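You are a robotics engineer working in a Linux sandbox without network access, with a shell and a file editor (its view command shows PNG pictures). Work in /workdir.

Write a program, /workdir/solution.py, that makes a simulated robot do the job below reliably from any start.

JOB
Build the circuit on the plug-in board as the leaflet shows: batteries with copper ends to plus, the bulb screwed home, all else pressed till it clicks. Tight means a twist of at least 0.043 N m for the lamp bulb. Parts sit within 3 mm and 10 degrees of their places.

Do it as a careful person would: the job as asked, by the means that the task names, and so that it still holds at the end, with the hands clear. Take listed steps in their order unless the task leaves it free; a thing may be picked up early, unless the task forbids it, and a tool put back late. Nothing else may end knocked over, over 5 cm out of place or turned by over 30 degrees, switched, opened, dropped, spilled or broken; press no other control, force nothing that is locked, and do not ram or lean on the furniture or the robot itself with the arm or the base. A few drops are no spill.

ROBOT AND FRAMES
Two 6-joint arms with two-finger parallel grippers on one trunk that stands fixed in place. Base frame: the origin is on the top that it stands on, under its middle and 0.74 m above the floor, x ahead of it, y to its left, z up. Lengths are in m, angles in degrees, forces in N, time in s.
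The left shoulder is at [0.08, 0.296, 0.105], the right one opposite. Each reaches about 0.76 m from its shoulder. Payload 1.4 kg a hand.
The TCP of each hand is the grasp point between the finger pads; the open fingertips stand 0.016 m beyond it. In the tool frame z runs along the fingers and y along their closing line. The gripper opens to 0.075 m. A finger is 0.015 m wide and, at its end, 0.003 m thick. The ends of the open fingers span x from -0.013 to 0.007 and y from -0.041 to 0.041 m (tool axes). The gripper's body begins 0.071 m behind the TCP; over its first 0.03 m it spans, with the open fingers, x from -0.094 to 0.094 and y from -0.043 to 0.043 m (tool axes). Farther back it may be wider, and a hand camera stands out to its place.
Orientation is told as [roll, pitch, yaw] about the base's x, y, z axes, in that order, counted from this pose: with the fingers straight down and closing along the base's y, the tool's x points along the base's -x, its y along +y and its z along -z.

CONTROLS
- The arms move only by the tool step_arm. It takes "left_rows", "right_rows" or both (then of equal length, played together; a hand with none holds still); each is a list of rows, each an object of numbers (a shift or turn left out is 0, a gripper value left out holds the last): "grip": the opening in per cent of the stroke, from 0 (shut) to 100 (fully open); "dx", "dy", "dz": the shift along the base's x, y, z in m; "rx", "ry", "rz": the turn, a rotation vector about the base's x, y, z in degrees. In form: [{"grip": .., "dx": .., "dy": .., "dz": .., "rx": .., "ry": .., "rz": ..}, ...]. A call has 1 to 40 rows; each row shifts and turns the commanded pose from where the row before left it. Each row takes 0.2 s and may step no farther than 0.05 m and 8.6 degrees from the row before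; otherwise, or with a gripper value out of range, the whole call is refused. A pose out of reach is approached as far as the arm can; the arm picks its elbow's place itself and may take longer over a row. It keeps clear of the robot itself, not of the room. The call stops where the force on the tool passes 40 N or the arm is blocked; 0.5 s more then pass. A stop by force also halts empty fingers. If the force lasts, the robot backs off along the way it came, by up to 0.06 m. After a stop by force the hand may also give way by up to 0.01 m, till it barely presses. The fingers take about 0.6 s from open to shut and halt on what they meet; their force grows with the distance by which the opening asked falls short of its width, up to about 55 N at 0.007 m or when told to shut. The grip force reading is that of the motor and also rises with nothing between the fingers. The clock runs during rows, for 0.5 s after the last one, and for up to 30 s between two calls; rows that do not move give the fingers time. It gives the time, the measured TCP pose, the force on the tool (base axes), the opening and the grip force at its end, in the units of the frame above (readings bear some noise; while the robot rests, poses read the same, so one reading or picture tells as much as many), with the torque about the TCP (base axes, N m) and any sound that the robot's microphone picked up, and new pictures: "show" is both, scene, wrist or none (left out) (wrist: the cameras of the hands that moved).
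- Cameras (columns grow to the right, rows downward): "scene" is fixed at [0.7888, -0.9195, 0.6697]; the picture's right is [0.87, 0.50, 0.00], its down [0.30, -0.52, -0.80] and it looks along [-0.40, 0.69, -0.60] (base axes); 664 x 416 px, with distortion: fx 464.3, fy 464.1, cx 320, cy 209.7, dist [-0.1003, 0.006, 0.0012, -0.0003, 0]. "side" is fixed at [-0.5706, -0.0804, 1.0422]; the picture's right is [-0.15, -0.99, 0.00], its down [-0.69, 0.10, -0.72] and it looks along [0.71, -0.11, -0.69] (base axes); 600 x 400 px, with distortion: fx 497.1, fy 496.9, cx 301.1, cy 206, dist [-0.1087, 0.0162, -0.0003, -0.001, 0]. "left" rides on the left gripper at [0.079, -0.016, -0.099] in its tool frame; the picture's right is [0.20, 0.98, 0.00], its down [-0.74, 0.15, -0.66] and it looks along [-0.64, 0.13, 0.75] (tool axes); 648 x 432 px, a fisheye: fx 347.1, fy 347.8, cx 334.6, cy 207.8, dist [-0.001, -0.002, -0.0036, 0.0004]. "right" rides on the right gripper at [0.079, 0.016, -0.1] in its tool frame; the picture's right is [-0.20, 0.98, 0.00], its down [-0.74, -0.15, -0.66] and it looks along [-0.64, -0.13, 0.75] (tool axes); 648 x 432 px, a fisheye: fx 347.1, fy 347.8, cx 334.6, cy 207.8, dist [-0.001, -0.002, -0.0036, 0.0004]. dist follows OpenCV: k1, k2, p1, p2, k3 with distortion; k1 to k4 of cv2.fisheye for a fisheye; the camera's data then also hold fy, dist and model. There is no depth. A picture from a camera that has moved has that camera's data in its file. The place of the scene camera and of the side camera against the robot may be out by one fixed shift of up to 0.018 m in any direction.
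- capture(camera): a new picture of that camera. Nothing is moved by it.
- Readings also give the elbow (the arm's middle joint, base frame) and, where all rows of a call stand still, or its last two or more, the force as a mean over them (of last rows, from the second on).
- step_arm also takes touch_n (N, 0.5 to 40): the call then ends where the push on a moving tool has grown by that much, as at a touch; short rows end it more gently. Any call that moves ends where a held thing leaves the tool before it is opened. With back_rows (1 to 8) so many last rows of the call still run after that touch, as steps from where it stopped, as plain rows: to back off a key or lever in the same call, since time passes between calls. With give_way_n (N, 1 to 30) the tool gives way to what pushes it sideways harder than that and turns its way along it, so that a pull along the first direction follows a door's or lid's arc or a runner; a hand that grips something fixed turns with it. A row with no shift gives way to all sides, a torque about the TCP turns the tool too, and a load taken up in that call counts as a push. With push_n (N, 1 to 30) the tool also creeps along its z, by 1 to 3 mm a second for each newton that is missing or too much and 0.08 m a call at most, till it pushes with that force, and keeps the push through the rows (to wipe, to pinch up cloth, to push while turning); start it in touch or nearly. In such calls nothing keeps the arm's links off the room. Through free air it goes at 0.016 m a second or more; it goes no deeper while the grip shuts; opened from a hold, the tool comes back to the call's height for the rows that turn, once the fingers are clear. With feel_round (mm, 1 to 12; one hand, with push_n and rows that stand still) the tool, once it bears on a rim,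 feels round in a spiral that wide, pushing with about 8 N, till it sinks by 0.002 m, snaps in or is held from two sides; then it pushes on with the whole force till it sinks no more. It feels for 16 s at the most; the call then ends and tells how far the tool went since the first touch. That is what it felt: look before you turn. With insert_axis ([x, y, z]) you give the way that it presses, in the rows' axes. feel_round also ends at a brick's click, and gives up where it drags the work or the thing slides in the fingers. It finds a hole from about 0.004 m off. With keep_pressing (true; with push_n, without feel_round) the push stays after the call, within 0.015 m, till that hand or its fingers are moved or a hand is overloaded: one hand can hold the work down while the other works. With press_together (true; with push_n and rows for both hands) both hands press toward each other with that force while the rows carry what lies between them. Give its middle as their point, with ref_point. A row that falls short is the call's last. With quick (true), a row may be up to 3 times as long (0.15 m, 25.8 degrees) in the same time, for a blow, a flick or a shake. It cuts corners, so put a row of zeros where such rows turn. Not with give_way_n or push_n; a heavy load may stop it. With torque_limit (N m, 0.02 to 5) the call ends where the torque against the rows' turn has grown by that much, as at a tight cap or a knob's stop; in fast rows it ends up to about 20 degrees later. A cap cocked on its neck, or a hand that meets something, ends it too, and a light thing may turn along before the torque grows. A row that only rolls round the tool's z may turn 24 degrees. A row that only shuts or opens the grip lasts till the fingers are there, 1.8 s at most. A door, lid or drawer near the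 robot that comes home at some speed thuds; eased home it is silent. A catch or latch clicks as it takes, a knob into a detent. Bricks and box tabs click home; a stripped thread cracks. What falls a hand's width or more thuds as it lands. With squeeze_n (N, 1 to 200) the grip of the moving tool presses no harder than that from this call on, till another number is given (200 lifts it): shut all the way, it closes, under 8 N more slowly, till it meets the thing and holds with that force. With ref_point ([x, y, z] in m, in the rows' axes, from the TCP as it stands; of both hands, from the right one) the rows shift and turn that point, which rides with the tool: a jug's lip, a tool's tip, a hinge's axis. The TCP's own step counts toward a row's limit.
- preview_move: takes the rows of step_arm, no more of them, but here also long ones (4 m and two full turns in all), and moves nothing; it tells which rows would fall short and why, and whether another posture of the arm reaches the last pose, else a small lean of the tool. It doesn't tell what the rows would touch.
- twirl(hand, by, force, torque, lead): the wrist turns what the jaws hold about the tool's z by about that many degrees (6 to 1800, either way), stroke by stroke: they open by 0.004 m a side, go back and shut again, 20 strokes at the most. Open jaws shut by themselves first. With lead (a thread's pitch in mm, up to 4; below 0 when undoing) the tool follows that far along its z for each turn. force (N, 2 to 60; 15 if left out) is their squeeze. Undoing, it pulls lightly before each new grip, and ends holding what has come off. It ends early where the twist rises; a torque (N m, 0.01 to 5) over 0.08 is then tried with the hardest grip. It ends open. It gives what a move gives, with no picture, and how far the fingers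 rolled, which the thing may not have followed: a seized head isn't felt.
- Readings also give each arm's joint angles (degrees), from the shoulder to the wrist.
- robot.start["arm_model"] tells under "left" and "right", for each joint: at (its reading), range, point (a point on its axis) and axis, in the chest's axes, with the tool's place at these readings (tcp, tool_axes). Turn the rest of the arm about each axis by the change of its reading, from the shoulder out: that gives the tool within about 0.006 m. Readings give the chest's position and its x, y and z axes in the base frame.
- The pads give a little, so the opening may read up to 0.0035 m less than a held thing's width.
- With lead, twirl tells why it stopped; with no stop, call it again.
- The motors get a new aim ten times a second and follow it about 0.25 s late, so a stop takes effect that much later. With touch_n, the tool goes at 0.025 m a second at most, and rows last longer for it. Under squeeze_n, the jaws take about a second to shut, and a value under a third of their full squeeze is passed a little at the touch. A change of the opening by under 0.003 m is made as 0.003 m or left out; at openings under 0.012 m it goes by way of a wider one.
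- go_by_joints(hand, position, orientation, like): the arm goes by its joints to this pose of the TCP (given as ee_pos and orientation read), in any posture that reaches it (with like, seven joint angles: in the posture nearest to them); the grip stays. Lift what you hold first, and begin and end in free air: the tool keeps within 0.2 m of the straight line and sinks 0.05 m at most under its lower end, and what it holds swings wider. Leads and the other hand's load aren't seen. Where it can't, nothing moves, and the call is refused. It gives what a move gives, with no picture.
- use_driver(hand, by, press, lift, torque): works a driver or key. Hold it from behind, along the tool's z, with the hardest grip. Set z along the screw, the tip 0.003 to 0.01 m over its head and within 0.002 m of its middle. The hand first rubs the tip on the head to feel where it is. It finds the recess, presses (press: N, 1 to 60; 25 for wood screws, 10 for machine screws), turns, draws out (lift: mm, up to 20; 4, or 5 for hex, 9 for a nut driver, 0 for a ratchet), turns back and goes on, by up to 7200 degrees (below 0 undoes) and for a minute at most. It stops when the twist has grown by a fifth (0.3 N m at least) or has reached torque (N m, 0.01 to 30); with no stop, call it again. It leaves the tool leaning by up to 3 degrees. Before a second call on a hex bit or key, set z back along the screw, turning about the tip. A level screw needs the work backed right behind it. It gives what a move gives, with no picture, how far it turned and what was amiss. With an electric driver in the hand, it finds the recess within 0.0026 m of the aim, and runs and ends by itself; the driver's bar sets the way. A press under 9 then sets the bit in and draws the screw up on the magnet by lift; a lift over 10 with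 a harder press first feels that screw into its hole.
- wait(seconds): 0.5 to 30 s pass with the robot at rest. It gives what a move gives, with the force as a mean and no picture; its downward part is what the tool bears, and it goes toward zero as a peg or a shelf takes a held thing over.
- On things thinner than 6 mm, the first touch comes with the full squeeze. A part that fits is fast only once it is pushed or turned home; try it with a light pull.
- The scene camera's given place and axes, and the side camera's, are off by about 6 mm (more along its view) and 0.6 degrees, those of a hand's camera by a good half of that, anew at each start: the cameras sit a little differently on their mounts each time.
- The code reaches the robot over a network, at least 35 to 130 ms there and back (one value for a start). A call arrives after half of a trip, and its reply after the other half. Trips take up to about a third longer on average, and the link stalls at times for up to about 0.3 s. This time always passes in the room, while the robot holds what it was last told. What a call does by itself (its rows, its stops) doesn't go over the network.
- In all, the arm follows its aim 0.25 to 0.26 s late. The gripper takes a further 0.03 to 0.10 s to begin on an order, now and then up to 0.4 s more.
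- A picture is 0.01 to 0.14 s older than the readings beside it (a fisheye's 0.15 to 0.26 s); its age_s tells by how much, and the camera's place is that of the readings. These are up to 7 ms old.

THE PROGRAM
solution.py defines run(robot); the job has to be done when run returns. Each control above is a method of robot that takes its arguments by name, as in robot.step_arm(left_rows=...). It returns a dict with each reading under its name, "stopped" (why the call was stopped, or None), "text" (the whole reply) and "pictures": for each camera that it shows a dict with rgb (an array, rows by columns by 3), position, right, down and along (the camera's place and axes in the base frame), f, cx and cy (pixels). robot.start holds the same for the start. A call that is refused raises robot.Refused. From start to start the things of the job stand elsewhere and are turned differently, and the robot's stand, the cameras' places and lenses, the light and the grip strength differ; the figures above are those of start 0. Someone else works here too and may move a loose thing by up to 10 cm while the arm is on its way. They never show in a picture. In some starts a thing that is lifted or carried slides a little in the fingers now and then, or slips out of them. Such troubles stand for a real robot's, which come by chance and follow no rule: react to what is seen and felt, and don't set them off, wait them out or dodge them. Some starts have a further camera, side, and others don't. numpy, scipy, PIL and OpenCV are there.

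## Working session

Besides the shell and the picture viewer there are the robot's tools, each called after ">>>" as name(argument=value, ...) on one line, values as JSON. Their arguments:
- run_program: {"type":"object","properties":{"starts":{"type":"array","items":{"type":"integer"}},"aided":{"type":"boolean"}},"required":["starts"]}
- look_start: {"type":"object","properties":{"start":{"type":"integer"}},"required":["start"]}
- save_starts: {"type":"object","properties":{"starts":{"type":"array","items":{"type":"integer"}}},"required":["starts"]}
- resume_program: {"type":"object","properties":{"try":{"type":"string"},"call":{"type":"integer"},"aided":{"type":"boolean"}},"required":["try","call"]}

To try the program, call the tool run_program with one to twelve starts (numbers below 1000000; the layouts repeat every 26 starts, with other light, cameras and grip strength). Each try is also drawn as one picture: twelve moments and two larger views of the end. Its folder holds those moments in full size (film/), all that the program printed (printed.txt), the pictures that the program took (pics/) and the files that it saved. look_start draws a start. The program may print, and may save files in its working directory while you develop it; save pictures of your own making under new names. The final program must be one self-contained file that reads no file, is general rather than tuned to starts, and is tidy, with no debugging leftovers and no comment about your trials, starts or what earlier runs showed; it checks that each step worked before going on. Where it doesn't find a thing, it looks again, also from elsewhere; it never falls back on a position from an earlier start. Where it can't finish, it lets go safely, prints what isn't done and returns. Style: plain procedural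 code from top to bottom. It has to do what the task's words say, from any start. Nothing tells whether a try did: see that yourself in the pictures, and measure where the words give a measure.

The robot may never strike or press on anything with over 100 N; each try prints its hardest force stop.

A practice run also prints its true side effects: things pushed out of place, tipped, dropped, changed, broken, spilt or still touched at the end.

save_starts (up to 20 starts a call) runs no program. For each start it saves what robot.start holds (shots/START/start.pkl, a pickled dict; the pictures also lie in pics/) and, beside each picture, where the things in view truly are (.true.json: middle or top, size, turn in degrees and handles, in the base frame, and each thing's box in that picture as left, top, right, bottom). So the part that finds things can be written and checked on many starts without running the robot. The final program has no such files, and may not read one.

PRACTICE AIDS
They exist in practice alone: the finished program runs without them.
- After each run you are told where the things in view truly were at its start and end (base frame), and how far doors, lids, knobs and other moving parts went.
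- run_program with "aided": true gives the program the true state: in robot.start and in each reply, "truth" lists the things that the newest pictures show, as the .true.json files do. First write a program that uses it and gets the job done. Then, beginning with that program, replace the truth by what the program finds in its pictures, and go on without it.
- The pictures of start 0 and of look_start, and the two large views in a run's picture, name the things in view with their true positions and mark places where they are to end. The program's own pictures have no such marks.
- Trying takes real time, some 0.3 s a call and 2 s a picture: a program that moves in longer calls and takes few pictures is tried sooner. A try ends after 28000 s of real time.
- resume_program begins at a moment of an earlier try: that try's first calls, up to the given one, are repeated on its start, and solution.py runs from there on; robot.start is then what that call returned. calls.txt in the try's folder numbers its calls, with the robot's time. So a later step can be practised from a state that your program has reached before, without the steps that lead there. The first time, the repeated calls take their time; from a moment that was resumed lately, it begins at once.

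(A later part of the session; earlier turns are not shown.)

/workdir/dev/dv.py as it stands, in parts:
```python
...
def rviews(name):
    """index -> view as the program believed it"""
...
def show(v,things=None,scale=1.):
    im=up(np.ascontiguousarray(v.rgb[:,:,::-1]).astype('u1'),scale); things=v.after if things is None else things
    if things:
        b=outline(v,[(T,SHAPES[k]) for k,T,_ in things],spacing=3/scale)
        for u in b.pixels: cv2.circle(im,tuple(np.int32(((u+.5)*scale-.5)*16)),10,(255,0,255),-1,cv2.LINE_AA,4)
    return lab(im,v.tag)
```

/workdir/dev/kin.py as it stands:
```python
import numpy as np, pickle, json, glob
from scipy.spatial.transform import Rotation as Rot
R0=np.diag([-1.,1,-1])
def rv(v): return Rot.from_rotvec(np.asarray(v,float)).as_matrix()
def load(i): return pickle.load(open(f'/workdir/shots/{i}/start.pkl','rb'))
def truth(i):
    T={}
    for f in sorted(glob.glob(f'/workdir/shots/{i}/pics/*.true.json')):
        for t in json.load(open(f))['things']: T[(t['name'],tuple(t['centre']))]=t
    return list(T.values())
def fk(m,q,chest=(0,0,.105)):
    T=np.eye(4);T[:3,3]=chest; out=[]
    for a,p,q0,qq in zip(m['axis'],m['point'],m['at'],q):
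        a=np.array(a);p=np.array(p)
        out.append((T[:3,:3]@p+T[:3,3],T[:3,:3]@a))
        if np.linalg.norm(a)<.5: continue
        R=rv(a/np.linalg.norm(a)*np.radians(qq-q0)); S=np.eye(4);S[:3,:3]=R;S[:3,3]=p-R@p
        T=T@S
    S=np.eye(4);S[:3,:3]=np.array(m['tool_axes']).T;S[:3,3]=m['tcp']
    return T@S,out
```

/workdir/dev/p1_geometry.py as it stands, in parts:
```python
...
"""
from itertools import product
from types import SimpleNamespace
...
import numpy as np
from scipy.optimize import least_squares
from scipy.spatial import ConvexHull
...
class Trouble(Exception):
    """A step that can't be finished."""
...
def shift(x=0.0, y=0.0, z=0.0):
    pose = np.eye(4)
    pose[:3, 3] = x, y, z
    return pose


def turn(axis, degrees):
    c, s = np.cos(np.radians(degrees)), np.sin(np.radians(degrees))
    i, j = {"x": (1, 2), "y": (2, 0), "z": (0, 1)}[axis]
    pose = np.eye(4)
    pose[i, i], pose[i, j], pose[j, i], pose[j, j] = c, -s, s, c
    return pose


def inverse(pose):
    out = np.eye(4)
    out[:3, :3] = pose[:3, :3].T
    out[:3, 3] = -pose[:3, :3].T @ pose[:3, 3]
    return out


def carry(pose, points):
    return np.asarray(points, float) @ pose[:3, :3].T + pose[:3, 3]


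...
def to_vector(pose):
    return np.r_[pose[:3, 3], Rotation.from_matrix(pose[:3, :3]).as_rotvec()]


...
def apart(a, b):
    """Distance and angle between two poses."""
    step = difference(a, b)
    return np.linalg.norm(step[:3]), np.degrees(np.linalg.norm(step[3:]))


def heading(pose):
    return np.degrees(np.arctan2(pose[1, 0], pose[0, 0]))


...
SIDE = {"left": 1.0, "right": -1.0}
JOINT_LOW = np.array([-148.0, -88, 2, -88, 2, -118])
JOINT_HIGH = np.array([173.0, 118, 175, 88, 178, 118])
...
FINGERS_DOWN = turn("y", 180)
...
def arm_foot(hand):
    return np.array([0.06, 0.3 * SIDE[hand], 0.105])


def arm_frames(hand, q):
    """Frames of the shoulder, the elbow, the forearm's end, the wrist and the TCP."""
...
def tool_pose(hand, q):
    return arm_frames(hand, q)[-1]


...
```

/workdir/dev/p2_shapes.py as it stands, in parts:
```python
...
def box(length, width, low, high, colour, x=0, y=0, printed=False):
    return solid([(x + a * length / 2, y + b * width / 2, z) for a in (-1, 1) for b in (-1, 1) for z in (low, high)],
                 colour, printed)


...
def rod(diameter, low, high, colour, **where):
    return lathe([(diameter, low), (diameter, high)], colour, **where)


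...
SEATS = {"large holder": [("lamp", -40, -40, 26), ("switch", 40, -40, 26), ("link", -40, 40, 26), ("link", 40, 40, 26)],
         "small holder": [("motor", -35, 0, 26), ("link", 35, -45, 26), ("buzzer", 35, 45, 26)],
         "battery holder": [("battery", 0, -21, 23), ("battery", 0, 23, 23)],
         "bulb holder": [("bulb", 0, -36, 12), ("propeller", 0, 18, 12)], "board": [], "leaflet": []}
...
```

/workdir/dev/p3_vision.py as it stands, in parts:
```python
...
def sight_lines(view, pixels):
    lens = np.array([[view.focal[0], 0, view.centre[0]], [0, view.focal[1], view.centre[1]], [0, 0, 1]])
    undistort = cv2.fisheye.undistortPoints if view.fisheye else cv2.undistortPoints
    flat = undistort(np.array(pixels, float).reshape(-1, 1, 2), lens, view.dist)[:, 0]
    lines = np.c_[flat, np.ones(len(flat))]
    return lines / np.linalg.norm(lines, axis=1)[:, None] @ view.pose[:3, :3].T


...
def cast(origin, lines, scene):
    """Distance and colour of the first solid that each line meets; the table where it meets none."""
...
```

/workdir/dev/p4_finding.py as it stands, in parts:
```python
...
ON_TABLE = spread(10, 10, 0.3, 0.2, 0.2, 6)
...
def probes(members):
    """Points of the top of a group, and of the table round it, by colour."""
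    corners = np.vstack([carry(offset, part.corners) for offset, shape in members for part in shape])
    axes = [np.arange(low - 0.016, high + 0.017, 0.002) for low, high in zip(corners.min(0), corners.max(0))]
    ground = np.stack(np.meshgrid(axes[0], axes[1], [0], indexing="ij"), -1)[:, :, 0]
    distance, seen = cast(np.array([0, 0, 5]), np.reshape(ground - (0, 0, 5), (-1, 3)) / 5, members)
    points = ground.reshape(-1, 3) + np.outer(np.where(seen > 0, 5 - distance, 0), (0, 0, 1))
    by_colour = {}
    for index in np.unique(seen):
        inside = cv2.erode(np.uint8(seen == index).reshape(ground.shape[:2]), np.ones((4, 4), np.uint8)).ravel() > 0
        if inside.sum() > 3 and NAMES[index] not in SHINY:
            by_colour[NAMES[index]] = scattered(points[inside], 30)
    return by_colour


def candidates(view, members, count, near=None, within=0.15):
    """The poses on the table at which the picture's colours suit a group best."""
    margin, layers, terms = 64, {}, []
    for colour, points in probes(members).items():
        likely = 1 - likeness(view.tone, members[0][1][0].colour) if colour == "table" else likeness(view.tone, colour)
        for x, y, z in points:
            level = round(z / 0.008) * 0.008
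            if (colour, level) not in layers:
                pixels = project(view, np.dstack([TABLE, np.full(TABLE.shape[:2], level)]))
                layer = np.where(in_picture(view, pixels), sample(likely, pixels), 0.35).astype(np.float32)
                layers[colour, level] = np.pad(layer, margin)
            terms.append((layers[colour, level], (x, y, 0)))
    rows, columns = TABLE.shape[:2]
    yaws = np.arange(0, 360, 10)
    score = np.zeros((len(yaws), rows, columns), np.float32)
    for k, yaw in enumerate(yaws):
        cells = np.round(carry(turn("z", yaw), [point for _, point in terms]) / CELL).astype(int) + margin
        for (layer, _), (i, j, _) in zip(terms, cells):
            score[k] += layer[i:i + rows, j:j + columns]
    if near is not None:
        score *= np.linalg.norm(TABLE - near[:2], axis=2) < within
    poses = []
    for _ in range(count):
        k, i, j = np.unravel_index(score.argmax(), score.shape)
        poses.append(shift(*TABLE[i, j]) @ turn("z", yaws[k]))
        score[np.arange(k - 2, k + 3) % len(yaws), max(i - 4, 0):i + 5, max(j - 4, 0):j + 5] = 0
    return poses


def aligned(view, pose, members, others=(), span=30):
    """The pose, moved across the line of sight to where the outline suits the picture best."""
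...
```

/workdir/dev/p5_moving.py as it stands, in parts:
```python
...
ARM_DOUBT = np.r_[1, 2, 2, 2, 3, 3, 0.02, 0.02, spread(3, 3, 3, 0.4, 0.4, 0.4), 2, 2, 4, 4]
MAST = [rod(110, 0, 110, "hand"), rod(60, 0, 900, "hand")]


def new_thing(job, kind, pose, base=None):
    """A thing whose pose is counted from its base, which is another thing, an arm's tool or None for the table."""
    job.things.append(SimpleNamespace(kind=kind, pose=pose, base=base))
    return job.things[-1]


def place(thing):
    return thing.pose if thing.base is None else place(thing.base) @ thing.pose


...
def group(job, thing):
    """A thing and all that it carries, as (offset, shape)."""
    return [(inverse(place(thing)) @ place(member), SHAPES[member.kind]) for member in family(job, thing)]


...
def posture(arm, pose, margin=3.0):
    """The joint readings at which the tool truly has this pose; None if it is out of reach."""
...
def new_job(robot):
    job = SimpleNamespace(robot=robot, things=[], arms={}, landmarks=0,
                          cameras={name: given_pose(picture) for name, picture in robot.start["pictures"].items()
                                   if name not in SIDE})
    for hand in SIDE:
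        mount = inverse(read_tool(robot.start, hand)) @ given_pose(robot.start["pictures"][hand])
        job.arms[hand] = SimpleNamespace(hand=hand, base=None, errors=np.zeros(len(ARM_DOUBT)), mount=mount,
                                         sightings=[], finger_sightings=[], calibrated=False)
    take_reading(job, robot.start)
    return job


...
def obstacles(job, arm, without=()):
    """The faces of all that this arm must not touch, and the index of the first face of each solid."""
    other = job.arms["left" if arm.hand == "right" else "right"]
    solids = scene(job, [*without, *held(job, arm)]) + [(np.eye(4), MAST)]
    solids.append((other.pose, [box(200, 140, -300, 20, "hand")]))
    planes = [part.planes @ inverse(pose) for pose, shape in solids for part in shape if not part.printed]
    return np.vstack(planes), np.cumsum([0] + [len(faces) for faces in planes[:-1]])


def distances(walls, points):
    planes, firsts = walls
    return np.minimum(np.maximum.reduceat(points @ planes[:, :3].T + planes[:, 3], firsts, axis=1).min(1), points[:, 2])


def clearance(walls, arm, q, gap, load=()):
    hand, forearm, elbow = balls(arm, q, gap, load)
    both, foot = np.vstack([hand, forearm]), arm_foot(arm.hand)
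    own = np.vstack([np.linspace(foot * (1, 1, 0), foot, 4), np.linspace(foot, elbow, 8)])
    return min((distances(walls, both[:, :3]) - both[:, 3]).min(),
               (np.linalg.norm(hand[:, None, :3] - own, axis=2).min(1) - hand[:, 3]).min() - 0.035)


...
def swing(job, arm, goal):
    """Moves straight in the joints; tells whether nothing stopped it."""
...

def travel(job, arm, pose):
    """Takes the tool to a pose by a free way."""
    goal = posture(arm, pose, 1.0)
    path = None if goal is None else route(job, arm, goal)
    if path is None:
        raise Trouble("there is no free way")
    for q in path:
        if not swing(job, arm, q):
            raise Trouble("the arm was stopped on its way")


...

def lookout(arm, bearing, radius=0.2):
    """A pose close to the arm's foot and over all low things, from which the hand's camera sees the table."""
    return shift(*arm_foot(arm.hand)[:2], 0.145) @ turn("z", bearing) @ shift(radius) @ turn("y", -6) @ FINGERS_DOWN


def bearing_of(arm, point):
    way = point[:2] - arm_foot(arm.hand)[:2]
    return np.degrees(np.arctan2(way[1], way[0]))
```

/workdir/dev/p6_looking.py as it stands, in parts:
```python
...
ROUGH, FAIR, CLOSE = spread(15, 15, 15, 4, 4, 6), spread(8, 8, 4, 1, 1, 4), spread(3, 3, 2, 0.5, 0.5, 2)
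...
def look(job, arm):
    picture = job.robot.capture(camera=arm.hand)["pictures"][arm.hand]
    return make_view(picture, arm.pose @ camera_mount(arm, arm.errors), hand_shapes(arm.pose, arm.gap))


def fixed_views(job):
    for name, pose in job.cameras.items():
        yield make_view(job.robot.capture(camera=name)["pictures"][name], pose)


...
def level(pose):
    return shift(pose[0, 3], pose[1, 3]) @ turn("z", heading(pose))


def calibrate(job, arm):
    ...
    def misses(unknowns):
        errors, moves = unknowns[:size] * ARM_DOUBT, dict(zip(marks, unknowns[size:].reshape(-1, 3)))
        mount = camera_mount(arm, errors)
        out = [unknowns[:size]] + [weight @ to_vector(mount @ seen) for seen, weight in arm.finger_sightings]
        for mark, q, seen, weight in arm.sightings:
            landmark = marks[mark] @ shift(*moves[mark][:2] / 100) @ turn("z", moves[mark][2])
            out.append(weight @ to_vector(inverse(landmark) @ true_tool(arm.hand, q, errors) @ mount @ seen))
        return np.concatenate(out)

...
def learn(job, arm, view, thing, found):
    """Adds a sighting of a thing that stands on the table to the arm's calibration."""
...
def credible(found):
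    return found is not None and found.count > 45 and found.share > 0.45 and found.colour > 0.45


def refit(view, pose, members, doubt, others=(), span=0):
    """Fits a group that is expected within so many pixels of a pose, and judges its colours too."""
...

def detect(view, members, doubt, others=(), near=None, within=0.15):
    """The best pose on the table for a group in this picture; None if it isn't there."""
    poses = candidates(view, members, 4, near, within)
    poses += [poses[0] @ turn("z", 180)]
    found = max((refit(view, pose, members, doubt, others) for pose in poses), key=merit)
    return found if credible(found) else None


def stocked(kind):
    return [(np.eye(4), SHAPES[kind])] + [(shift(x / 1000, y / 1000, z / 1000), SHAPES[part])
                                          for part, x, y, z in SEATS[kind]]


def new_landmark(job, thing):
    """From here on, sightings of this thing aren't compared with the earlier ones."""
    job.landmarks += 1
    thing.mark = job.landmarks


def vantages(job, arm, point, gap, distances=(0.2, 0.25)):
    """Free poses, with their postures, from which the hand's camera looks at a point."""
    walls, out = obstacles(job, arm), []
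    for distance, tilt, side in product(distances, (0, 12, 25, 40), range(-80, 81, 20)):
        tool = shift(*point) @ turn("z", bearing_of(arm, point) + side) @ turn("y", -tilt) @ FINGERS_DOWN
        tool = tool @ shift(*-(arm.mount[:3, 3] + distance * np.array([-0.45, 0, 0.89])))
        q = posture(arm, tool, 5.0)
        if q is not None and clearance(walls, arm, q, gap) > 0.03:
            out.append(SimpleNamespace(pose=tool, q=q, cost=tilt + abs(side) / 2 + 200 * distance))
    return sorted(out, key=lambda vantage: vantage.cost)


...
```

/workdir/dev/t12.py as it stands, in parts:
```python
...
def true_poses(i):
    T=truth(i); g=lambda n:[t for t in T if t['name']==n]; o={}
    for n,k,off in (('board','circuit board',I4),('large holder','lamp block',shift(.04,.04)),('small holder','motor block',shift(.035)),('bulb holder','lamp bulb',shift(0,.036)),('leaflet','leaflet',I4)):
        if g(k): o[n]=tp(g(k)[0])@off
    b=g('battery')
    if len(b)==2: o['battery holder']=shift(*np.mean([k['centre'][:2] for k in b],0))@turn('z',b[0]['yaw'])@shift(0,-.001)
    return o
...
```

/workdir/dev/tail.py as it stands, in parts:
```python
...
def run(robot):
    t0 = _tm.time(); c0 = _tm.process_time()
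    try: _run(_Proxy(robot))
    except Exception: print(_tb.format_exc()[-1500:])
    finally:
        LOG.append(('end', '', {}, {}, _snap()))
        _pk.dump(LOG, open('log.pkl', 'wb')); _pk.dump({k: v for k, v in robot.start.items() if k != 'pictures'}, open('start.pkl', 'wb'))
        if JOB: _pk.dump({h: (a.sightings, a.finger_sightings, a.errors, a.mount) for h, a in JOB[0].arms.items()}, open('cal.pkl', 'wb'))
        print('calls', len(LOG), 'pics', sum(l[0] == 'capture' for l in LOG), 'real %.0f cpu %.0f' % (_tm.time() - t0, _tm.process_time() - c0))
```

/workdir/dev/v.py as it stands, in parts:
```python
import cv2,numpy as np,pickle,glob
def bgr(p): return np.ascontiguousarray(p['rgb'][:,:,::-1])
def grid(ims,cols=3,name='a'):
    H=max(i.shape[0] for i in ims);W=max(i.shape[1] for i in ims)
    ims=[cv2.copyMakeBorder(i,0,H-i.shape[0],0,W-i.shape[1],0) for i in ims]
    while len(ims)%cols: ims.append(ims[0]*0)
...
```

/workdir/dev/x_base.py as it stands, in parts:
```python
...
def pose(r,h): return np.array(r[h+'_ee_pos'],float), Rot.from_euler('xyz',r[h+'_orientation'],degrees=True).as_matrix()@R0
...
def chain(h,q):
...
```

View /workdir/v/a.jpg

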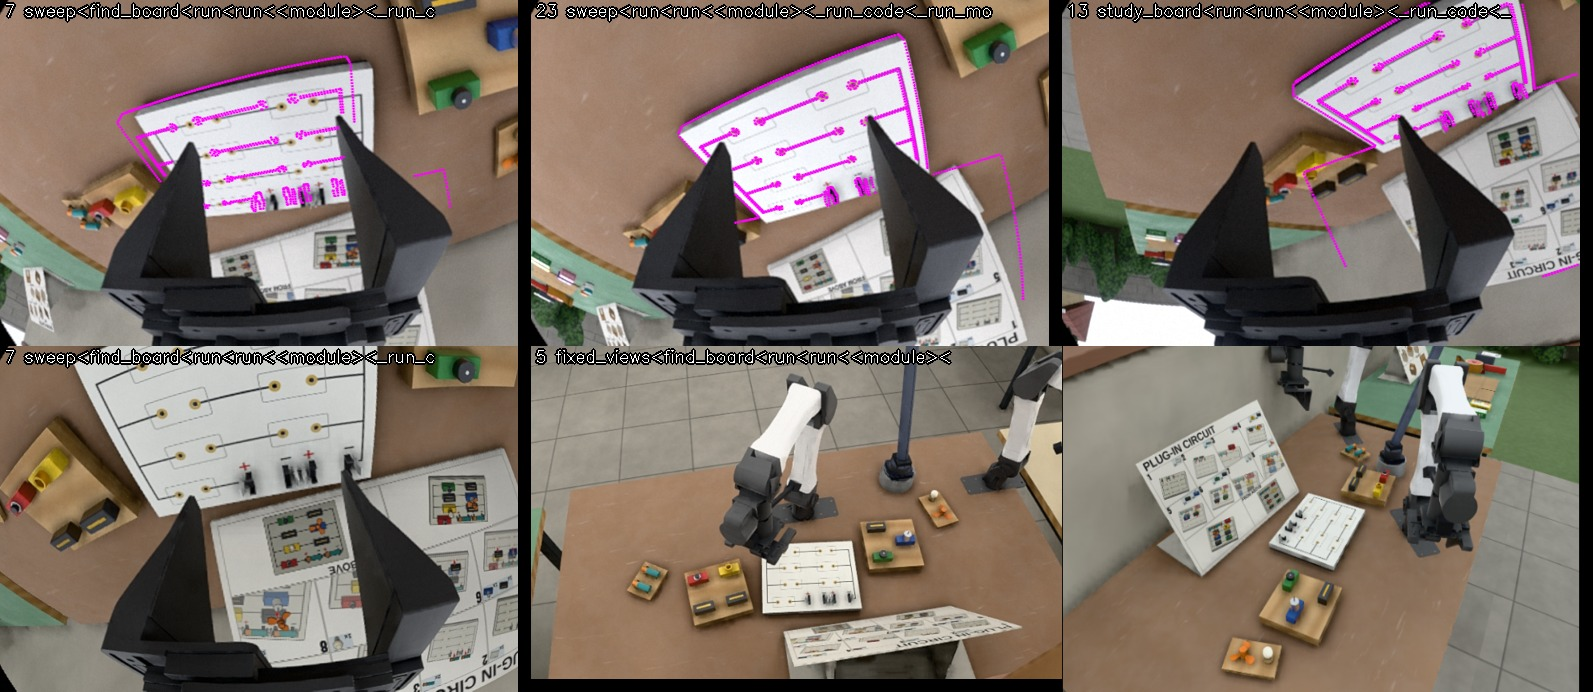

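```bash
cd /workdir/dev && cat > t17.py <<'E'
from t12 import *
for i in range(26):
    st=load(i); TP=true_poses(i); B=TP['board']; h='left' if B[1,3]>0 else 'right'; o='left' if h=='right' else 'right'
    def pol(hh,p): d=p[:2]-arm_foot(hh)[:2]; return '%4.0f/%2.0f'%(np.degrees(np.arctan2(d[1],d[0])),100*np.linalg.norm(d))
    loc=lambda p: '(%3.0f,%3.0f)'%tuple(100*carry(inverse(B),p)[:2])
    ip=np.array(st[o+'_ee_pos'])
    print('%2d'%i,h[0],'yaw%4.0f'%heading(B),'tcp',pol(h,np.array(st[h+'_ee_pos'])),'z%2.0f'%(100*st[h+'_ee_pos'][2]),'|',*[pol(h,TP[n][:3,3]) for n in('battery holder','large holder','board','small holder','bulb holder')],'| idle',pol(o,ip),loc(ip),'foot',loc(arm_foot(o)),'near %2.0f'%(100*min(np.linalg.norm(ip[:2]-T[:2,3]) for n,T in TP.items() if n!='leaflet')),'leaf',loc(TP['leaflet'][:3,3])+'%3.0f'%(heading(TP['leaflet'])-heading(B)) if 'leaflet' in TP else '')
E
python t17.py
```

```text
 0 r yaw -59 tcp  -69/35 z12 |  -17/61   -7/50   18/33   68/25   68/47 | idle  -14/34 (-35, 23) foot (-59, -1) near 18 leaf ( -1, 29) 22
 1 r yaw -46 tcp  -68/35 z12 |   -8/69  -12/46   20/33   61/28   78/45 | idle   -0/25 (-39, 29) foot (-56, 11) near 22 leaf ( -8, 27)  0
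 2 r yaw -50 tcp  -69/35 z12 |  -11/70   -8/49   18/37   70/21   76/43 | idle  -14/34 (-33, 24) foot (-60,  4) near 25 leaf (  0, 25) 10
 3 r yaw -51 tcp  -65/26 z12 |  -16/66   -9/48   16/33   59/34   83/43 | idle  -14/34 (-33, 28) foot (-60,  7) near 28 leaf (  7, 29)  9
 4 r yaw -41 tcp  -66/35 z12 |  -12/64  -13/45   15/33   61/34   86/40 | idle  -14/34 (-28, 33) foot (-58, 18) near 28 leaf ( 13, 26)  5
 5 r yaw -50 tcp  -68/35 z12 |  -11/68   -6/50   21/37   73/21   64/41 | idle  -14/34 (-31, 23) foot (-58,  3) near 21 leaf (  7, 24)  9
 6 r yaw -56 tcp    0/34 z12 |  -11/68  -14/46   20/35   62/31   81/39 | idle  -14/34 (-34, 22) foot (-58, -0) near 30 leaf (  0, 25) 16
 7 r yaw -48 tcp  -69/35 z12 |  -24/62  -14/43   18/30   62/26   78/45 | idle  -14/34 (-29, 32) foot (-57, 13) near 25 leaf ( 12, 25)  2
 8 r yaw -39 tcp  -69/35 z12 |  -30/56  -15/46    8/29   60/21   82/41 | idle  -13/24 (-35, 36) foot (-57, 26) near 23 leaf 
 9 r yaw -40 tcp    1/34 z12 |   -8/67  -13/48   22/37   65/22   69/43 | idle  -14/34 (-26, 29) foot (-56, 14) near 21 leaf ( 15, 23)-10
10 r yaw -49 tcp  -69/35 z12 |  -12/67  -18/46   14/32   56/31   74/50 | idle  -14/34 (-33, 30) foot (-60, 10) near 20 leaf (  9, 27)  4
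11 r yaw -42 tcp    1/34 z12 |   -7/70  -13/47   20/38   62/30   86/42 | idle  -14/34 (-28, 27) foot (-58, 11) near 31 leaf (  3, 25)  1
12 r yaw -41 tcp  -64/26 z13 |  -20/64  -10/49   17/34   60/33   84/39 | idle   -1/25 (-38, 33) foot (-57, 17) near 29 leaf ( -7, 25)-11
13 l yaw-130 tcp   69/35 z12 |  -86/43  -75/22  -14/27   25/41   28/57 | idle   13/25 ( 38, 29) foot ( 58, 14) near 24 leaf 
14 r yaw -98 tcp    0/34 z12 |  -71/46  -50/34   -7/21   52/26   79/39 | idle   -0/34 (-63,  4) foot (-59,-30) near 34 leaf (-15, 21)  6
15 r yaw -37 tcp  -69/35 z12 |  -22/63  -15/46   11/29   65/24   82/41 | idle  -13/24 (-33, 36) foot (-55, 26) near 23 leaf (  6, 25) -2
16 l yaw-147 tcp   -0/34 z12 |  -82/35  -59/21   -2/28   14/50   26/65 | idle   13/25 ( 32, 42) foot ( 56, 34) near 27 leaf (  3, 31) 12
17 r yaw -29 tcp    1/34 z12 |   -8/68  -15/46   16/32   62/35   78/45 | idle  -13/24 (-28, 36) foot (-52, 29) near 18 leaf (  9, 24)-15
18 r yaw -41 tcp    1/34 z12 |   -5/71  -12/45   21/38   56/33   79/38 | idle   -1/25 (-38, 28) foot (-57, 12) near 29 leaf ( -6, 25) -1
19 r yaw -28 tcp    1/34 z12 |  -18/45   -0/54   21/37   63/31   75/46 | idle  -14/34 (-20, 33) foot (-52, 25) near 22 leaf 
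20 r yaw -25 tcp    1/34 z12 |   -5/70  -16/47   14/30   63/26   64/44 | idle  -14/34 (-16, 42) foot (-49, 35) near 19 leaf ( 15, 25)-18
21 r yaw -40 tcp  -69/35 z12 |  -19/61  -12/48   19/35   70/21   87/40 | idle   -1/25 (-37, 31) foot (-56, 16) near 30 leaf ( -0, 23) -9
22 l yaw-121 tcp   69/35 z12 |  -83/40  -60/27   -5/29   18/48   25/63 | idle   14/25 ( 47, 22) foot ( 64,  5) near 24 leaf ( 10, 30)-10
23 r yaw -44 tcp  -65/26 z12 |   -7/58  -19/46   21/35   57/34   79/44 | idle  -14/34 (-27, 29) foot (-56, 12) near 26 leaf ( 15, 21)  0
24 r yaw -62 tcp  -64/26 z12 |  -15/67   -8/50   16/32   59/35   86/41 | idle  -13/34 (-37, 22) foot (-60, -3) near 27 leaf ( -6, 31) 17
25 r yaw -49 tcp  -69/35 z12 |  -16/65  -13/48   13/34   59/25   69/47 | idle   -1/25 (-45, 28) foot (-61, 10) near 18 leaf 
```

```bash
cd /workdir/dev
cat > t18.py <<'E'
from dv import *
a=rviews('008_start0'); ks=sorted(a)[-4:]
ims=[]
for k in ks[:3]:
    v=a[k]; im=np.ascontiguousarray((v.rgb[:,:,::-1]/255)**.55*255).astype('u1'); h=v.hand; v.hand=[]
    px=np.stack(np.meshgrid(np.arange(648),np.arange(432)),-1); d,s=cast(v.pose[:3,3],sight_lines(v,px),h); m=np.uint8(d<9).reshape(432,648)
    im[cv2.morphologyEx(m,cv2.MORPH_GRADIENT,np.ones((2,2)))>0]=(255,0,255); ims.append(im); print(v.gap)
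grid(ims,3)
E
python t18.py
```

```text
0.075
0.05
0.02
```

View /workdir/v/a.jpg

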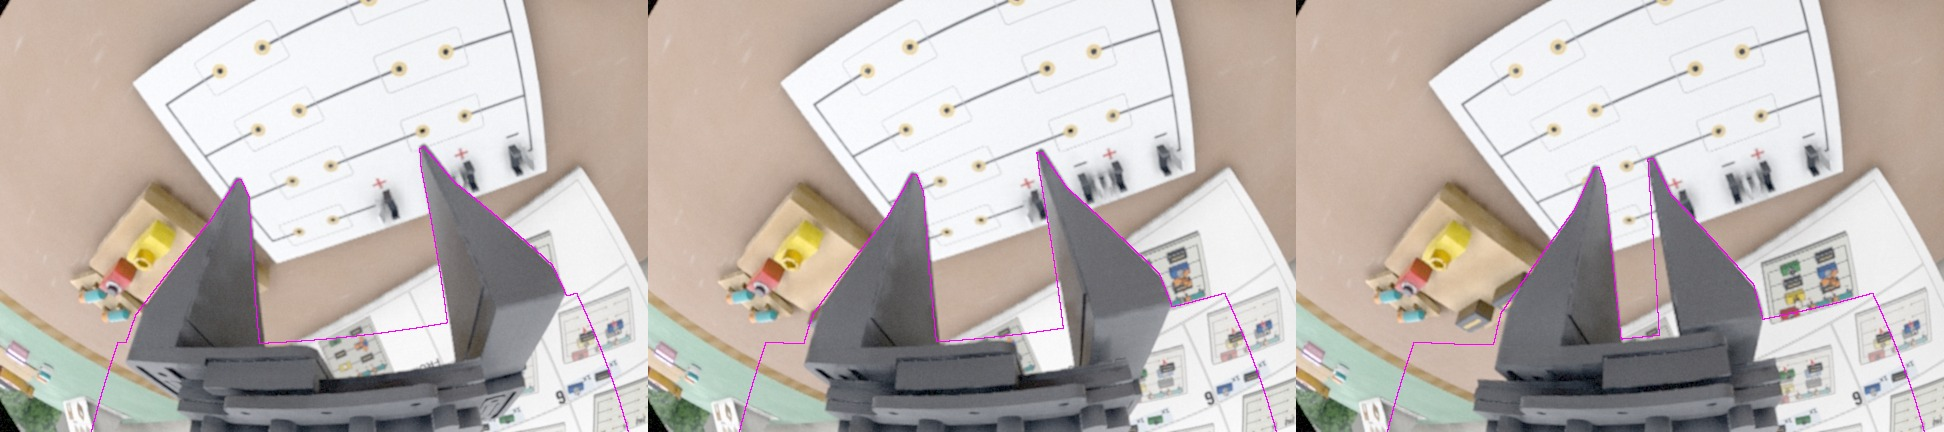

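```bash
cd /workdir/dev && python - <<'E'
s=open('p1_geometry.py').read()
s=s.replace("from scipy.optimize import least_squares","from scipy.ndimage import distance_transform_edt\nfrom scipy.optimize import least_squares")
open('p1_geometry.py','w').write(s)

s=open('p4_finding.py').read()
s=s.replace('''    points = ground.reshape(-1, 3) + np.outer(np.where(seen > 0, 5 - distance, 0), (0, 0, 1))
''','''    bare = (seen == 0).reshape(ground.shape[:2])
    heights = (5 - distance).reshape(bare.shape)[tuple(distance_transform_edt(bare, return_indices=True)[1])]
    points = (ground + np.where(bare & (heights < 0.04), 0, heights)[..., None] * (0, 0, 1)).reshape(-1, 3)
''')
s=s.replace('''    margin, layers, terms = 64, {}, []
''','''    margin, layers, terms = 64, {}, []
    coarse = np.stack(np.meshgrid(*(np.arange(1.5, side, 4) for side in view.size)), -1)
    hidden = cast(view.pose[:3, 3], sight_lines(view, coarse), view.hand)[1].reshape(coarse.shape[:2])
    hidden = cv2.resize(np.uint8(hidden), tuple(view.size), interpolation=cv2.INTER_NEAREST) > 0
''')
s=s.replace('''        for x, y, z in points:
''','''        likely[hidden] = 0.35
        for x, y, z in points:
''')
open('p4_finding.py','w').write(s)

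s=open('p5_moving.py').read()
s=s.replace('''sightings=[], finger_sightings=[], calibrated=False)''','''sightings=[])''')
s=s.replace('''    solids.append((other.pose, [box(200, 140, -300, 20, "hand")]))
''','''    shoulder, elbow, *_ = arm_frames(other.hand, other.q)
    solids += zip((shoulder, elbow, other.pose), OTHER_ARM)
''')
s=s.replace('''MAST = [rod(110, 0, 110, "hand"), rod(60, 0, 900, "hand")]
''','''MAST = [rod(110, 0, 110, "hand"), rod(60, 0, 900, "hand")]
OTHER_ARM = [box(100, 110, -110, 310, "hand")], [box(350, 100, -40, 110, "hand", x=125)], [box(200, 140, -250, 20, "hand")]
''')
a=s.index('def lookout'); b=s.index('def bearing_of')
s=s[:a]+'''def raised_posture(arm):
    """The arm drawn up over its foot, where it hides nothing and is in nobody's way."""
    return np.r_[arm.q[0], -15, 45, 80, 90, 0]


'''+s[b:]
s=s.replace('''def travel(job, arm, pose):
    """Takes the tool to a pose by a free way."""
    goal = posture(arm, pose, 1.0)
''','''def travel(job, arm, goal):
    """Takes the arm to a posture by a free way."""
''')
open('p5_moving.py','w').write(s)

s=open('p6_looking.py').read()
s=s.replace('''out = [unknowns[:size]] + [weight @ to_vector(mount @ seen) for seen, weight in arm.finger_sightings]''','''out = [unknowns[:size]]''')
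s=s.replace('''def detect(view, members, doubt, others=(), near=None, within=0.15):
    """The best pose on the table for a group in this picture; None if it isn't there."""
    poses = candidates(view, members, 4, near, within)
    poses += [poses[0] @ turn("z", 180)]
''','''def detect(view, members, doubt, others=(), near=None, within=0.15, hints=()):
    """The best pose on the table for a group in this picture; None if it isn't there."""
    poses = candidates(view, members, 4, near, within)
    poses += [poses[0] @ turn("z", 180)] + [aligned(view, hint, members, others, 70) for hint in hints]
''')
s=s[:s.index('def vantages')]+'''def vantages(job, arm, point, distances=(0.2, 0.25, 0.32)):
    """Free postures over all low things from which the hand's camera looks at a point, the best first."""
    walls, out = obstacles(job, arm), []
    for distance, tilt, side in product(distances, (0, 12, 25, 40), range(-80, 81, 20)):
        tool = shift(*point) @ turn("z", bearing_of(arm, point) + side) @ turn("y", -tilt) @ FINGERS_DOWN
        tool = tool @ shift(*-(arm.mount[:3, 3] + distance * np.array([-0.42, 0, 0.91])))
        q = posture(arm, tool, 5.0)
        if q is not None and tool[2, 3] > 0.12 and clearance(walls, arm, q, arm.gap) > 0.02:
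            out.append((tilt + abs(side) / 2 + 300 * abs(distance - distances[0]), q))
    return [q for _, q in sorted(out, key=lambda pair: pair[0])]


def views_from(job, arm, postures):
    for q in postures:
        try:
            travel(job, arm, q)
        except Trouble:
            continue
        yield look(job, arm)


def lookouts(arm):
    """Postures close to the arm's foot, from where it points now toward the other arm."""
    poses = [shift(*arm_foot(arm.hand)[:2], 0.15) @ turn("z", -SIDE[arm.hand] * inward) @ shift(0.18) @ turn("y", -8)
             for inward in np.arange(arm.q[0], 60, 30)]
    return [posture(arm, pose @ FINGERS_DOWN) for pose in poses]


def assume_leaflet(job, board):
    """Keeps the arm out of all the room behind the board till the leaflet has been seen."""
    job.things = [thing for thing in job.things if thing.kind != "leaflet"]
    for x in (-0.06, 0.06):
        new_thing(job, "leaflet", level(board) @ shift(x, 0.21))


def find_board(job, views):
    """Finds the board with the camera of the nearer hand, and gives that arm."""
    guesses = [found.pose for view in views if (found := detect(view, stocked("board"), ON_TABLE))][:1]
    middle = guesses[0][:3, 3] if guesses else np.array([0.3, -0.01, 0])
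    for arm in sorted(job.arms.values(), key=lambda arm: np.linalg.norm(middle - arm_foot(arm.hand))):
        postures = lookouts(arm)
        hints = [guess @ turn("z", yaw + off) for guess in guesses for yaw in (0, 180) for off in (-5, 0, 5)]
        if guesses:
            assume_leaflet(job, max(hints[1::3], key=lambda hint: hint[:3, 1] @ (middle - arm_foot(arm.hand))))
            postures = vantages(job, arm, middle, (0.27, 0.22, 0.32))[:3] + postures
        for view in views_from(job, arm, postures):
            found = detect(view, stocked("board"), ROUGH, hints=hints)
            if found and found.count > 400:
                job.board = new_thing(job, "board", found.pose)
                new_landmark(job, job.board)
                learn(job, arm, view, job.board, found)
                assume_leaflet(job, job.board.pose)
                return arm
        travel(job, arm, raised_posture(arm))
    raise Trouble("the board can't be found")


def study_board(job, arm):
    """Calibrates the arm with pictures of the board from postures as different as can be; gives these pictures."""
    board, views, chosen = job.board, [], [arm.q]
    choices = np.array([q for x in (-0.07, 0.07) for y in (-0.04, 0.03)
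                        for q in vantages(job, arm, carry(board.pose, (x, y, 0.02)), (0.22, 0.3))])
    for _ in range(12):
        novelty = np.linalg.norm((choices[:, None] - np.array(chosen)) * (2, 1, 1, 1, 1, 0.6), axis=2).min(1)
        chosen.append(choices[novelty.argmax()])
    for view in views_from(job, arm, chosen[1:]):
        found = refit(view, board.pose, group(job, board), ROUGH, span=60)
        if credible(found):
            learn(job, arm, view, board, found)
            views.append((view, inverse(board.pose) @ view.pose))
        if len(views) >= 7:
            break
    for view, from_board in views:
        view.hand = [(board.pose @ from_board @ inverse(view.pose) @ pose, shape) for pose, shape in view.hand]
        view.pose = board.pose @ from_board
    return [view for view, _ in views]


def tie_cameras(job, views):
    """Shifts the fixed cameras so that they see the board where the hand's camera does."""
    for name, view in zip(job.cameras, views):
        found = detect(view, stocked("board"), ON_TABLE, near=job.board.pose[:3, 3], within=0.08)
        if found:
            seen = min((level(found.pose) @ turn("z", yaw) for yaw in (0, 180)), key=lambda pose: apart(pose, job.board.pose)[1])
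            job.cameras[name] = view.pose = level(job.board.pose) @ inverse(seen) @ view.pose


def find_leaflet(job, views):
    behind, best = level(job.board.pose) @ shift(y=0.26), []
    for view in views:
        found = detect(view, stocked("leaflet"), FAIR if view.fisheye else ON_TABLE, near=behind[:3, 3], within=0.22)
        if found and apart(found.pose, behind)[1] < 45:
            best.append(found)
    if best:
        job.things = [thing for thing in job.things if thing.kind != "leaflet"]
        new_thing(job, "leaflet", level(max(best, key=merit).pose))


def search_views(job, arm, near=None):
    """Ever more pictures: of a given place, from the fixed cameras, and of all the table within reach."""
    if near is not None:
        yield from views_from(job, arm, vantages(job, arm, near, (0.3, 0.25, 0.2))[:1])
    travel(job, arm, raised_posture(arm))
    yield from fixed_views(job)
    foot, ahead = arm_foot(arm.hand) * (1, 1, 0), bearing_of(arm, job.board.pose[:3, 3])
    points = [foot + carry(turn("z", ahead + side), (radius, 0, 0.02))
              for radius in (0.25, 0.42, 0.6) for side in range(-75, 76, 25)]
    points.sort(key=lambda point: np.linalg.norm(point - (job.board.pose[:3, 3] if near is None else near)))
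    for point in points:
        yield from views_from(job, arm, vantages(job, arm, point, (0.3, 0.25, 0.2))[:1])


def find_holders(job, arm, views):
    missing = [kind for kind in SEATS if SEATS[kind]]
    for view in chain(views, search_views(job, arm)):
        for kind in list(missing):
            found = detect(view, stocked(kind), FAIR if view.fisheye else ON_TABLE)
            if found and found.share > 0.55 and found.colour > 0.55:
                holder = new_thing(job, kind, level(found.pose))
                new_landmark(job, holder)
                for (offset, _), (part, *_) in zip(stocked(kind)[1:], SEATS[kind]):
                    new_thing(job, part, offset, holder)
                missing.remove(kind)
        if not missing:
            return


def survey(job):
    """Finds everything and calibrates the arm that is to work; gives that arm."""
    for arm in job.arms.values():
        swing(job, arm, raised_posture(arm))
    views = list(fixed_views(job))
    arm = find_board(job, views)
    close_views = study_board(job, arm)
    tie_cameras(job, views)
    find_leaflet(job, views + close_views)
    find_holders(job, arm, views + close_views)
    return arm
'''
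open('p6_looking.py','w').write(s)
s=open('p1_geometry.py').read().replace("import product","import chain, product"); open('p1_geometry.py','w').write(s)
s=open('tail.py').read().replace("a.sightings, a.finger_sightings,","a.sightings,"); open('tail.py','w').write(s)
E
cat > p7_gripping.py <<'E'


# ---------------------------------------------------------------- choosing a grip

BLOCKS = ("switch", "lamp", "motor", "buzzer", "link")
PAD = 0.007  # the middle of the pads' touch lies so far beyond the TCP
SPARE = 0.016  # the fingers open so much wider than the part


def grips(kind):
    """Ways to hold a part, each with the tool's pose in the part's frame, the width held and a cost."""
    if kind in BLOCKS:
        spots = [(shift(z=0.0125) @ turn("z", yaw), 0.022, 0) for yaw in (0, 180)]
        spots += [(shift(z=0.0125) @ turn("z", yaw), 0.05, 25) for yaw in (90, 270)]
    elif kind == "battery":
        spots = [(shift(x) @ turn("x", roll) @ turn("z", yaw) @ shift(z=0.0035), 0.014, 1500 * abs(x))
                 for x in (0, -0.006, 0.006) for roll in range(0, 360, 10) for yaw in (0, 180)]
    else:
        height, width = (0.027, 0.02) if kind == "bulb" else (0.0185, 0.014)
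        spots = [(shift(z=height) @ turn("z", yaw), width, 0) for yaw in range(0, 360, 15)]
    return [SimpleNamespace(tool=spot @ turn("y", tilt) @ FINGERS_DOWN @ shift(z=-PAD), width=width, cost=cost)
            for spot, width, cost in spots for tilt in range(-140, 141, 5)]


def symmetries(kind):
    if kind in BLOCKS:
        return [np.eye(4), turn("z", 180)]
    return [turn("x" if kind == "battery" else "z", angle) for angle in range(0, 360, 10)]


def slant(tool):
    return np.degrees(np.arccos(np.clip(-tool[2, 2], -1, 1)))


def strain(walls, arm, tool, width, backing=0.035):
    """How awkward it is to come to this pose with open fingers and to lift from it; None where it can't be done."""
    postures = [posture(arm, pose) for pose in (tool, tool @ shift(z=-backing), shift(z=0.035) @ tool)]
    if any(q is None for q in postures):
        return None
    room = min(clearance(walls, arm, q, width + SPARE) for q in (postures[0], (postures[0] + postures[1]) / 2))
    if room < 0.001:
        return None
    margin = np.min(np.minimum(postures - JOINT_LOW, JOINT_HIGH - postures))
    return slant(tool) + 2 * max(0, 10 - margin) + 5000 * max(0, 0.003 - room) + abs(postures[0][5]) / 30


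def plan_move(job, arm, part, goals):
    """The least awkward grip with which a part can be taken and set down at one of these poses; None if there's none."""
    walls, best, start = obstacles(job, arm, [part]), None, place(part)
    for grip in sorted(grips(part.kind), key=lambda grip: slant(start @ grip.tool) + grip.cost):
        least = slant(start @ grip.tool) + grip.cost
        if least > (100 if best is None else best.cost):
            break
        taking = strain(walls, arm, start @ grip.tool, grip.width)
        if taking is None:
            continue
        for goal in sorted(goals, key=lambda goal: slant(goal @ grip.tool)):
            if slant(goal @ grip.tool) > (70 if best is None else best.cost - taking - grip.cost):
                break
            setting = strain(walls, arm, goal @ grip.tool, grip.width)
            if setting is not None and (best is None or taking + setting + grip.cost < best.cost):
                best = SimpleNamespace(tool=grip.tool, width=grip.width, goal=goal, cost=taking + setting + grip.cost)
    return best
E
cat > t19.py <<'E'
from t12 import *
class R: pass
def fake(i):
    r=R(); r.start=load(i); job=new_job(r); TP=true_poses(i); job.board=new_thing(job,'board',TP['board'])
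    arm=job.arms['left' if TP['board'][1,3]>0 else 'right']
    for a in job.arms.values(): a.q=raised_posture(a); a.pose=tool_pose(a.hand,a.q)
    if 'leaflet' in TP: new_thing(job,'leaflet',TP['leaflet'])
    for k in SEATS:
        if SEATS[k]:
            h=new_thing(job,k,TP[k])
            for (o,_),(p,*_) in zip(stocked(k)[1:],SEATS[k]): new_thing(job,p,o,h)
    return job,arm
G={'battery':(-74,69,31.4),'switch':(68,69,20),'lamp':(48,23,20),'link':(48,-23,20),'motor':(-48,-23,20),'buzzer':(48,-69,20),'bulb':(48,23,45),'propeller':(-48,-23,66)}
if __name__=='__main__':
  for i in range(int(sys.argv[1]),26,2):
    job,arm=fake(i); s='%2d'%i; t0=time.time()
    for p in job.things:
        if p.kind in G:
            g=job.board.pose@shift(*np.array(G[p.kind])/1e3); b=plan_move(job,arm,p,[g@k for k in symmetries(p.kind)])
            s+=' %s '%p.kind[:3]+('  NONE ' if b is None else '%2.0f/%2.0f%s'%(slant(place(p)@b.tool),slant(b.goal@b.tool),'L ' if b.width>.04 else '  '))
    print(s,'%.0fs'%(time.time()-t0))
E
export OMP_NUM_THREADS=1; (python t19.py 0 & python t19.py 1; wait) | sort -n
```

```text
 0 lam  5/ 5   swi 20/20   lin 15/15   lin 30/30   mot  0/ 0   lin  0/ 0   buz  0/ 0   bat 36/35   bat   NONE  bul  0/ 0   pro  0/ 0   9s
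 1 lam  0/ 0   swi 10/10   lin 10/10   lin 25/25   mot  0/ 0   lin  0/ 0   buz  0/ 0   bat   NONE  bat 56/55   bul  0/ 0   pro  0/ 0   12s
 2 lam  5/ 5   swi 15/15   lin 20/20   lin 35/35   mot  0/ 0   lin  0/ 0   buz  0/ 0   bat   NONE  bat   NONE  bul  0/ 0   pro  0/ 0   10s
 3 lam  5/ 5   swi 15/15   lin 10/10   lin 25/25   mot  0/ 0   lin  0/ 0   buz  0/ 0   bat   NONE  bat   NONE  bul  0/ 0   pro  0/ 0   11s
 4 lam  0/ 0   swi 10/10   lin  5/ 5   lin 20/20   mot  0/ 0   lin  0/ 0   buz  0/ 0   bat   NONE  bat   NONE  bul  0/ 0   pro  0/ 0   9s
 5 lam 10/10   swi 25/25   lin 10/10   lin 25/25   mot  5/ 5   lin  0/ 0   buz  0/ 0   bat   NONE  bat   NONE  bul  0/ 0   pro  0/ 0   9s
 6 lam  0/ 0   swi 10/10   lin  5/ 5   lin 20/20   mot  0/ 0   lin  0/ 0   buz  0/ 0   bat   NONE  bat   NONE  bul  0/ 0   pro  0/ 0   11s
 7 lam  0/ 0   swi 10/10   lin  0/ 0   lin 15/15   mot  0/ 0   lin  0/ 0   buz  0/ 0   bat 40/40   bat 40/40   bul  0/ 0   pro  0/ 0   6s
 8 lam  0/ 0   swi 15/15   lin  5/ 5   lin 20/20   mot  0/ 0   lin  0/ 0   buz  0/ 0   bat 22/20   bat 27/25   bul  0/ 0   pro  0/ 0   3s
 9 lam  5/ 5   swi 20/20   lin 10/10   lin 25/25   mot  0/ 0   lin  0/ 0   buz  0/ 0   bat 51/50   bat   NONE  bul  0/ 0   pro  0/ 0   10s
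10 lam  0/ 0   swi 10/10   lin  5/ 5   lin 20/20   mot  0/ 0   lin  0/ 0   buz  0/ 0   bat   NONE  bat   NONE  bul  0/ 0   pro 10/10   10s
11 lam  0/ 0   swi 10/10   lin 10/10   lin 25/25   mot  0/ 0   lin  0/ 0   buz  0/ 0   bat   NONE  bat   NONE  bul  0/ 0   pro  0/ 0   9s
12 lam  5/ 5   swi 20/20   lin 10/10   lin 25/25   mot  0/ 0   lin  0/ 0   buz  0/ 0   bat   NONE  bat   NONE  bul  0/ 0   pro  0/ 0   9s
13 lam  0/ 0   swi 15/15   lin  0/ 0   lin  0/ 0L  mot  5/ 5   lin  0/ 0   buz  0/ 0   bat  0/ 0   bat  0/ 0   bul 25/25   pro 35/35   1s
14 lam  0/ 0   swi  0/ 0   lin  0/ 0   lin  0/ 0   mot  0/ 0   lin  0/ 0   buz  0/ 0   bat  5/ 5   bat 10/ 0   bul  0/ 0   pro  0/ 0   2s
15 lam  0/ 0   swi 15/15   lin  5/ 5   lin 20/20   mot  0/ 0   lin  0/ 0   buz  0/ 0   bat   NONE  bat   NONE  bul  0/ 0   pro  0/ 0   11s
16 lam  0/ 0   swi  0/ 0   lin  0/ 0   lin  0/ 0   mot 25/25   lin 10/10   buz 15/15   bat  0/ 0   bat  0/ 0   bul 45/45   pro 50/50   1s
17 lam  0/ 0   swi 10/10   lin  5/ 5   lin 20/20   mot  0/ 0   lin  0/ 0   buz  0/ 0   bat   NONE  bat   NONE  bul  0/ 0   pro  0/ 0   9s
18 lam  0/ 0   swi 15/15   lin  5/ 5   lin 20/20   mot  0/ 0   lin  0/ 0   buz  0/ 0   bat   NONE  bat   NONE  bul  0/ 0   pro  0/ 0   7s
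19 lam 15/15   swi 30/30   lin 35/35   lin 45/45   mot  0/ 0   lin  0/ 0   buz  0/ 0   bat  5/ 5   bat  5/ 5   bul  0/ 0   pro  0/ 0   2s
20 lam  0/ 0   swi 15/15   lin  5/ 5   lin 20/20   mot  0/ 0   lin  0/ 0   buz  0/ 0   bat   NONE  bat   NONE  bul  0/ 0   pro  0/ 0   8s
21 lam  5/ 5   swi 15/15   lin 15/15   lin 30/30   mot  0/ 0L  lin  0/ 0   buz  0/ 0   bat 36/35   bat 41/40   bul  0/ 0   pro  0/ 0   6s
22 lam  0/ 0   swi  0/ 0   lin  0/ 0   lin  0/ 0   mot 20/20   lin  5/ 5   buz 10/10   bat 10/10   bat  0/10   bul 45/45   pro 45/45   2s
23 lam  0/ 0   swi 10/10   lin  5/ 5   lin 20/20   mot  0/ 0   lin  0/ 0   buz  0/ 0   bat 27/25   bat 36/35   bul  0/ 0   pro  0/ 0   4s
24 lam  5/ 5   swi 20/20   lin 15/15   lin 30/30   mot  0/ 0   lin  0/ 0   buz  0/ 0   bat   NONE  bat   NONE  bul  0/ 0   pro  0/ 0   9s
25 lam  0/ 0   swi 15/15   lin 10/10   lin 25/25   mot  0/ 0   lin  0/ 0   buz  0/ 0   bat   NONE  bat   NONE  bul  0/ 0   pro  0/ 0   8s
```

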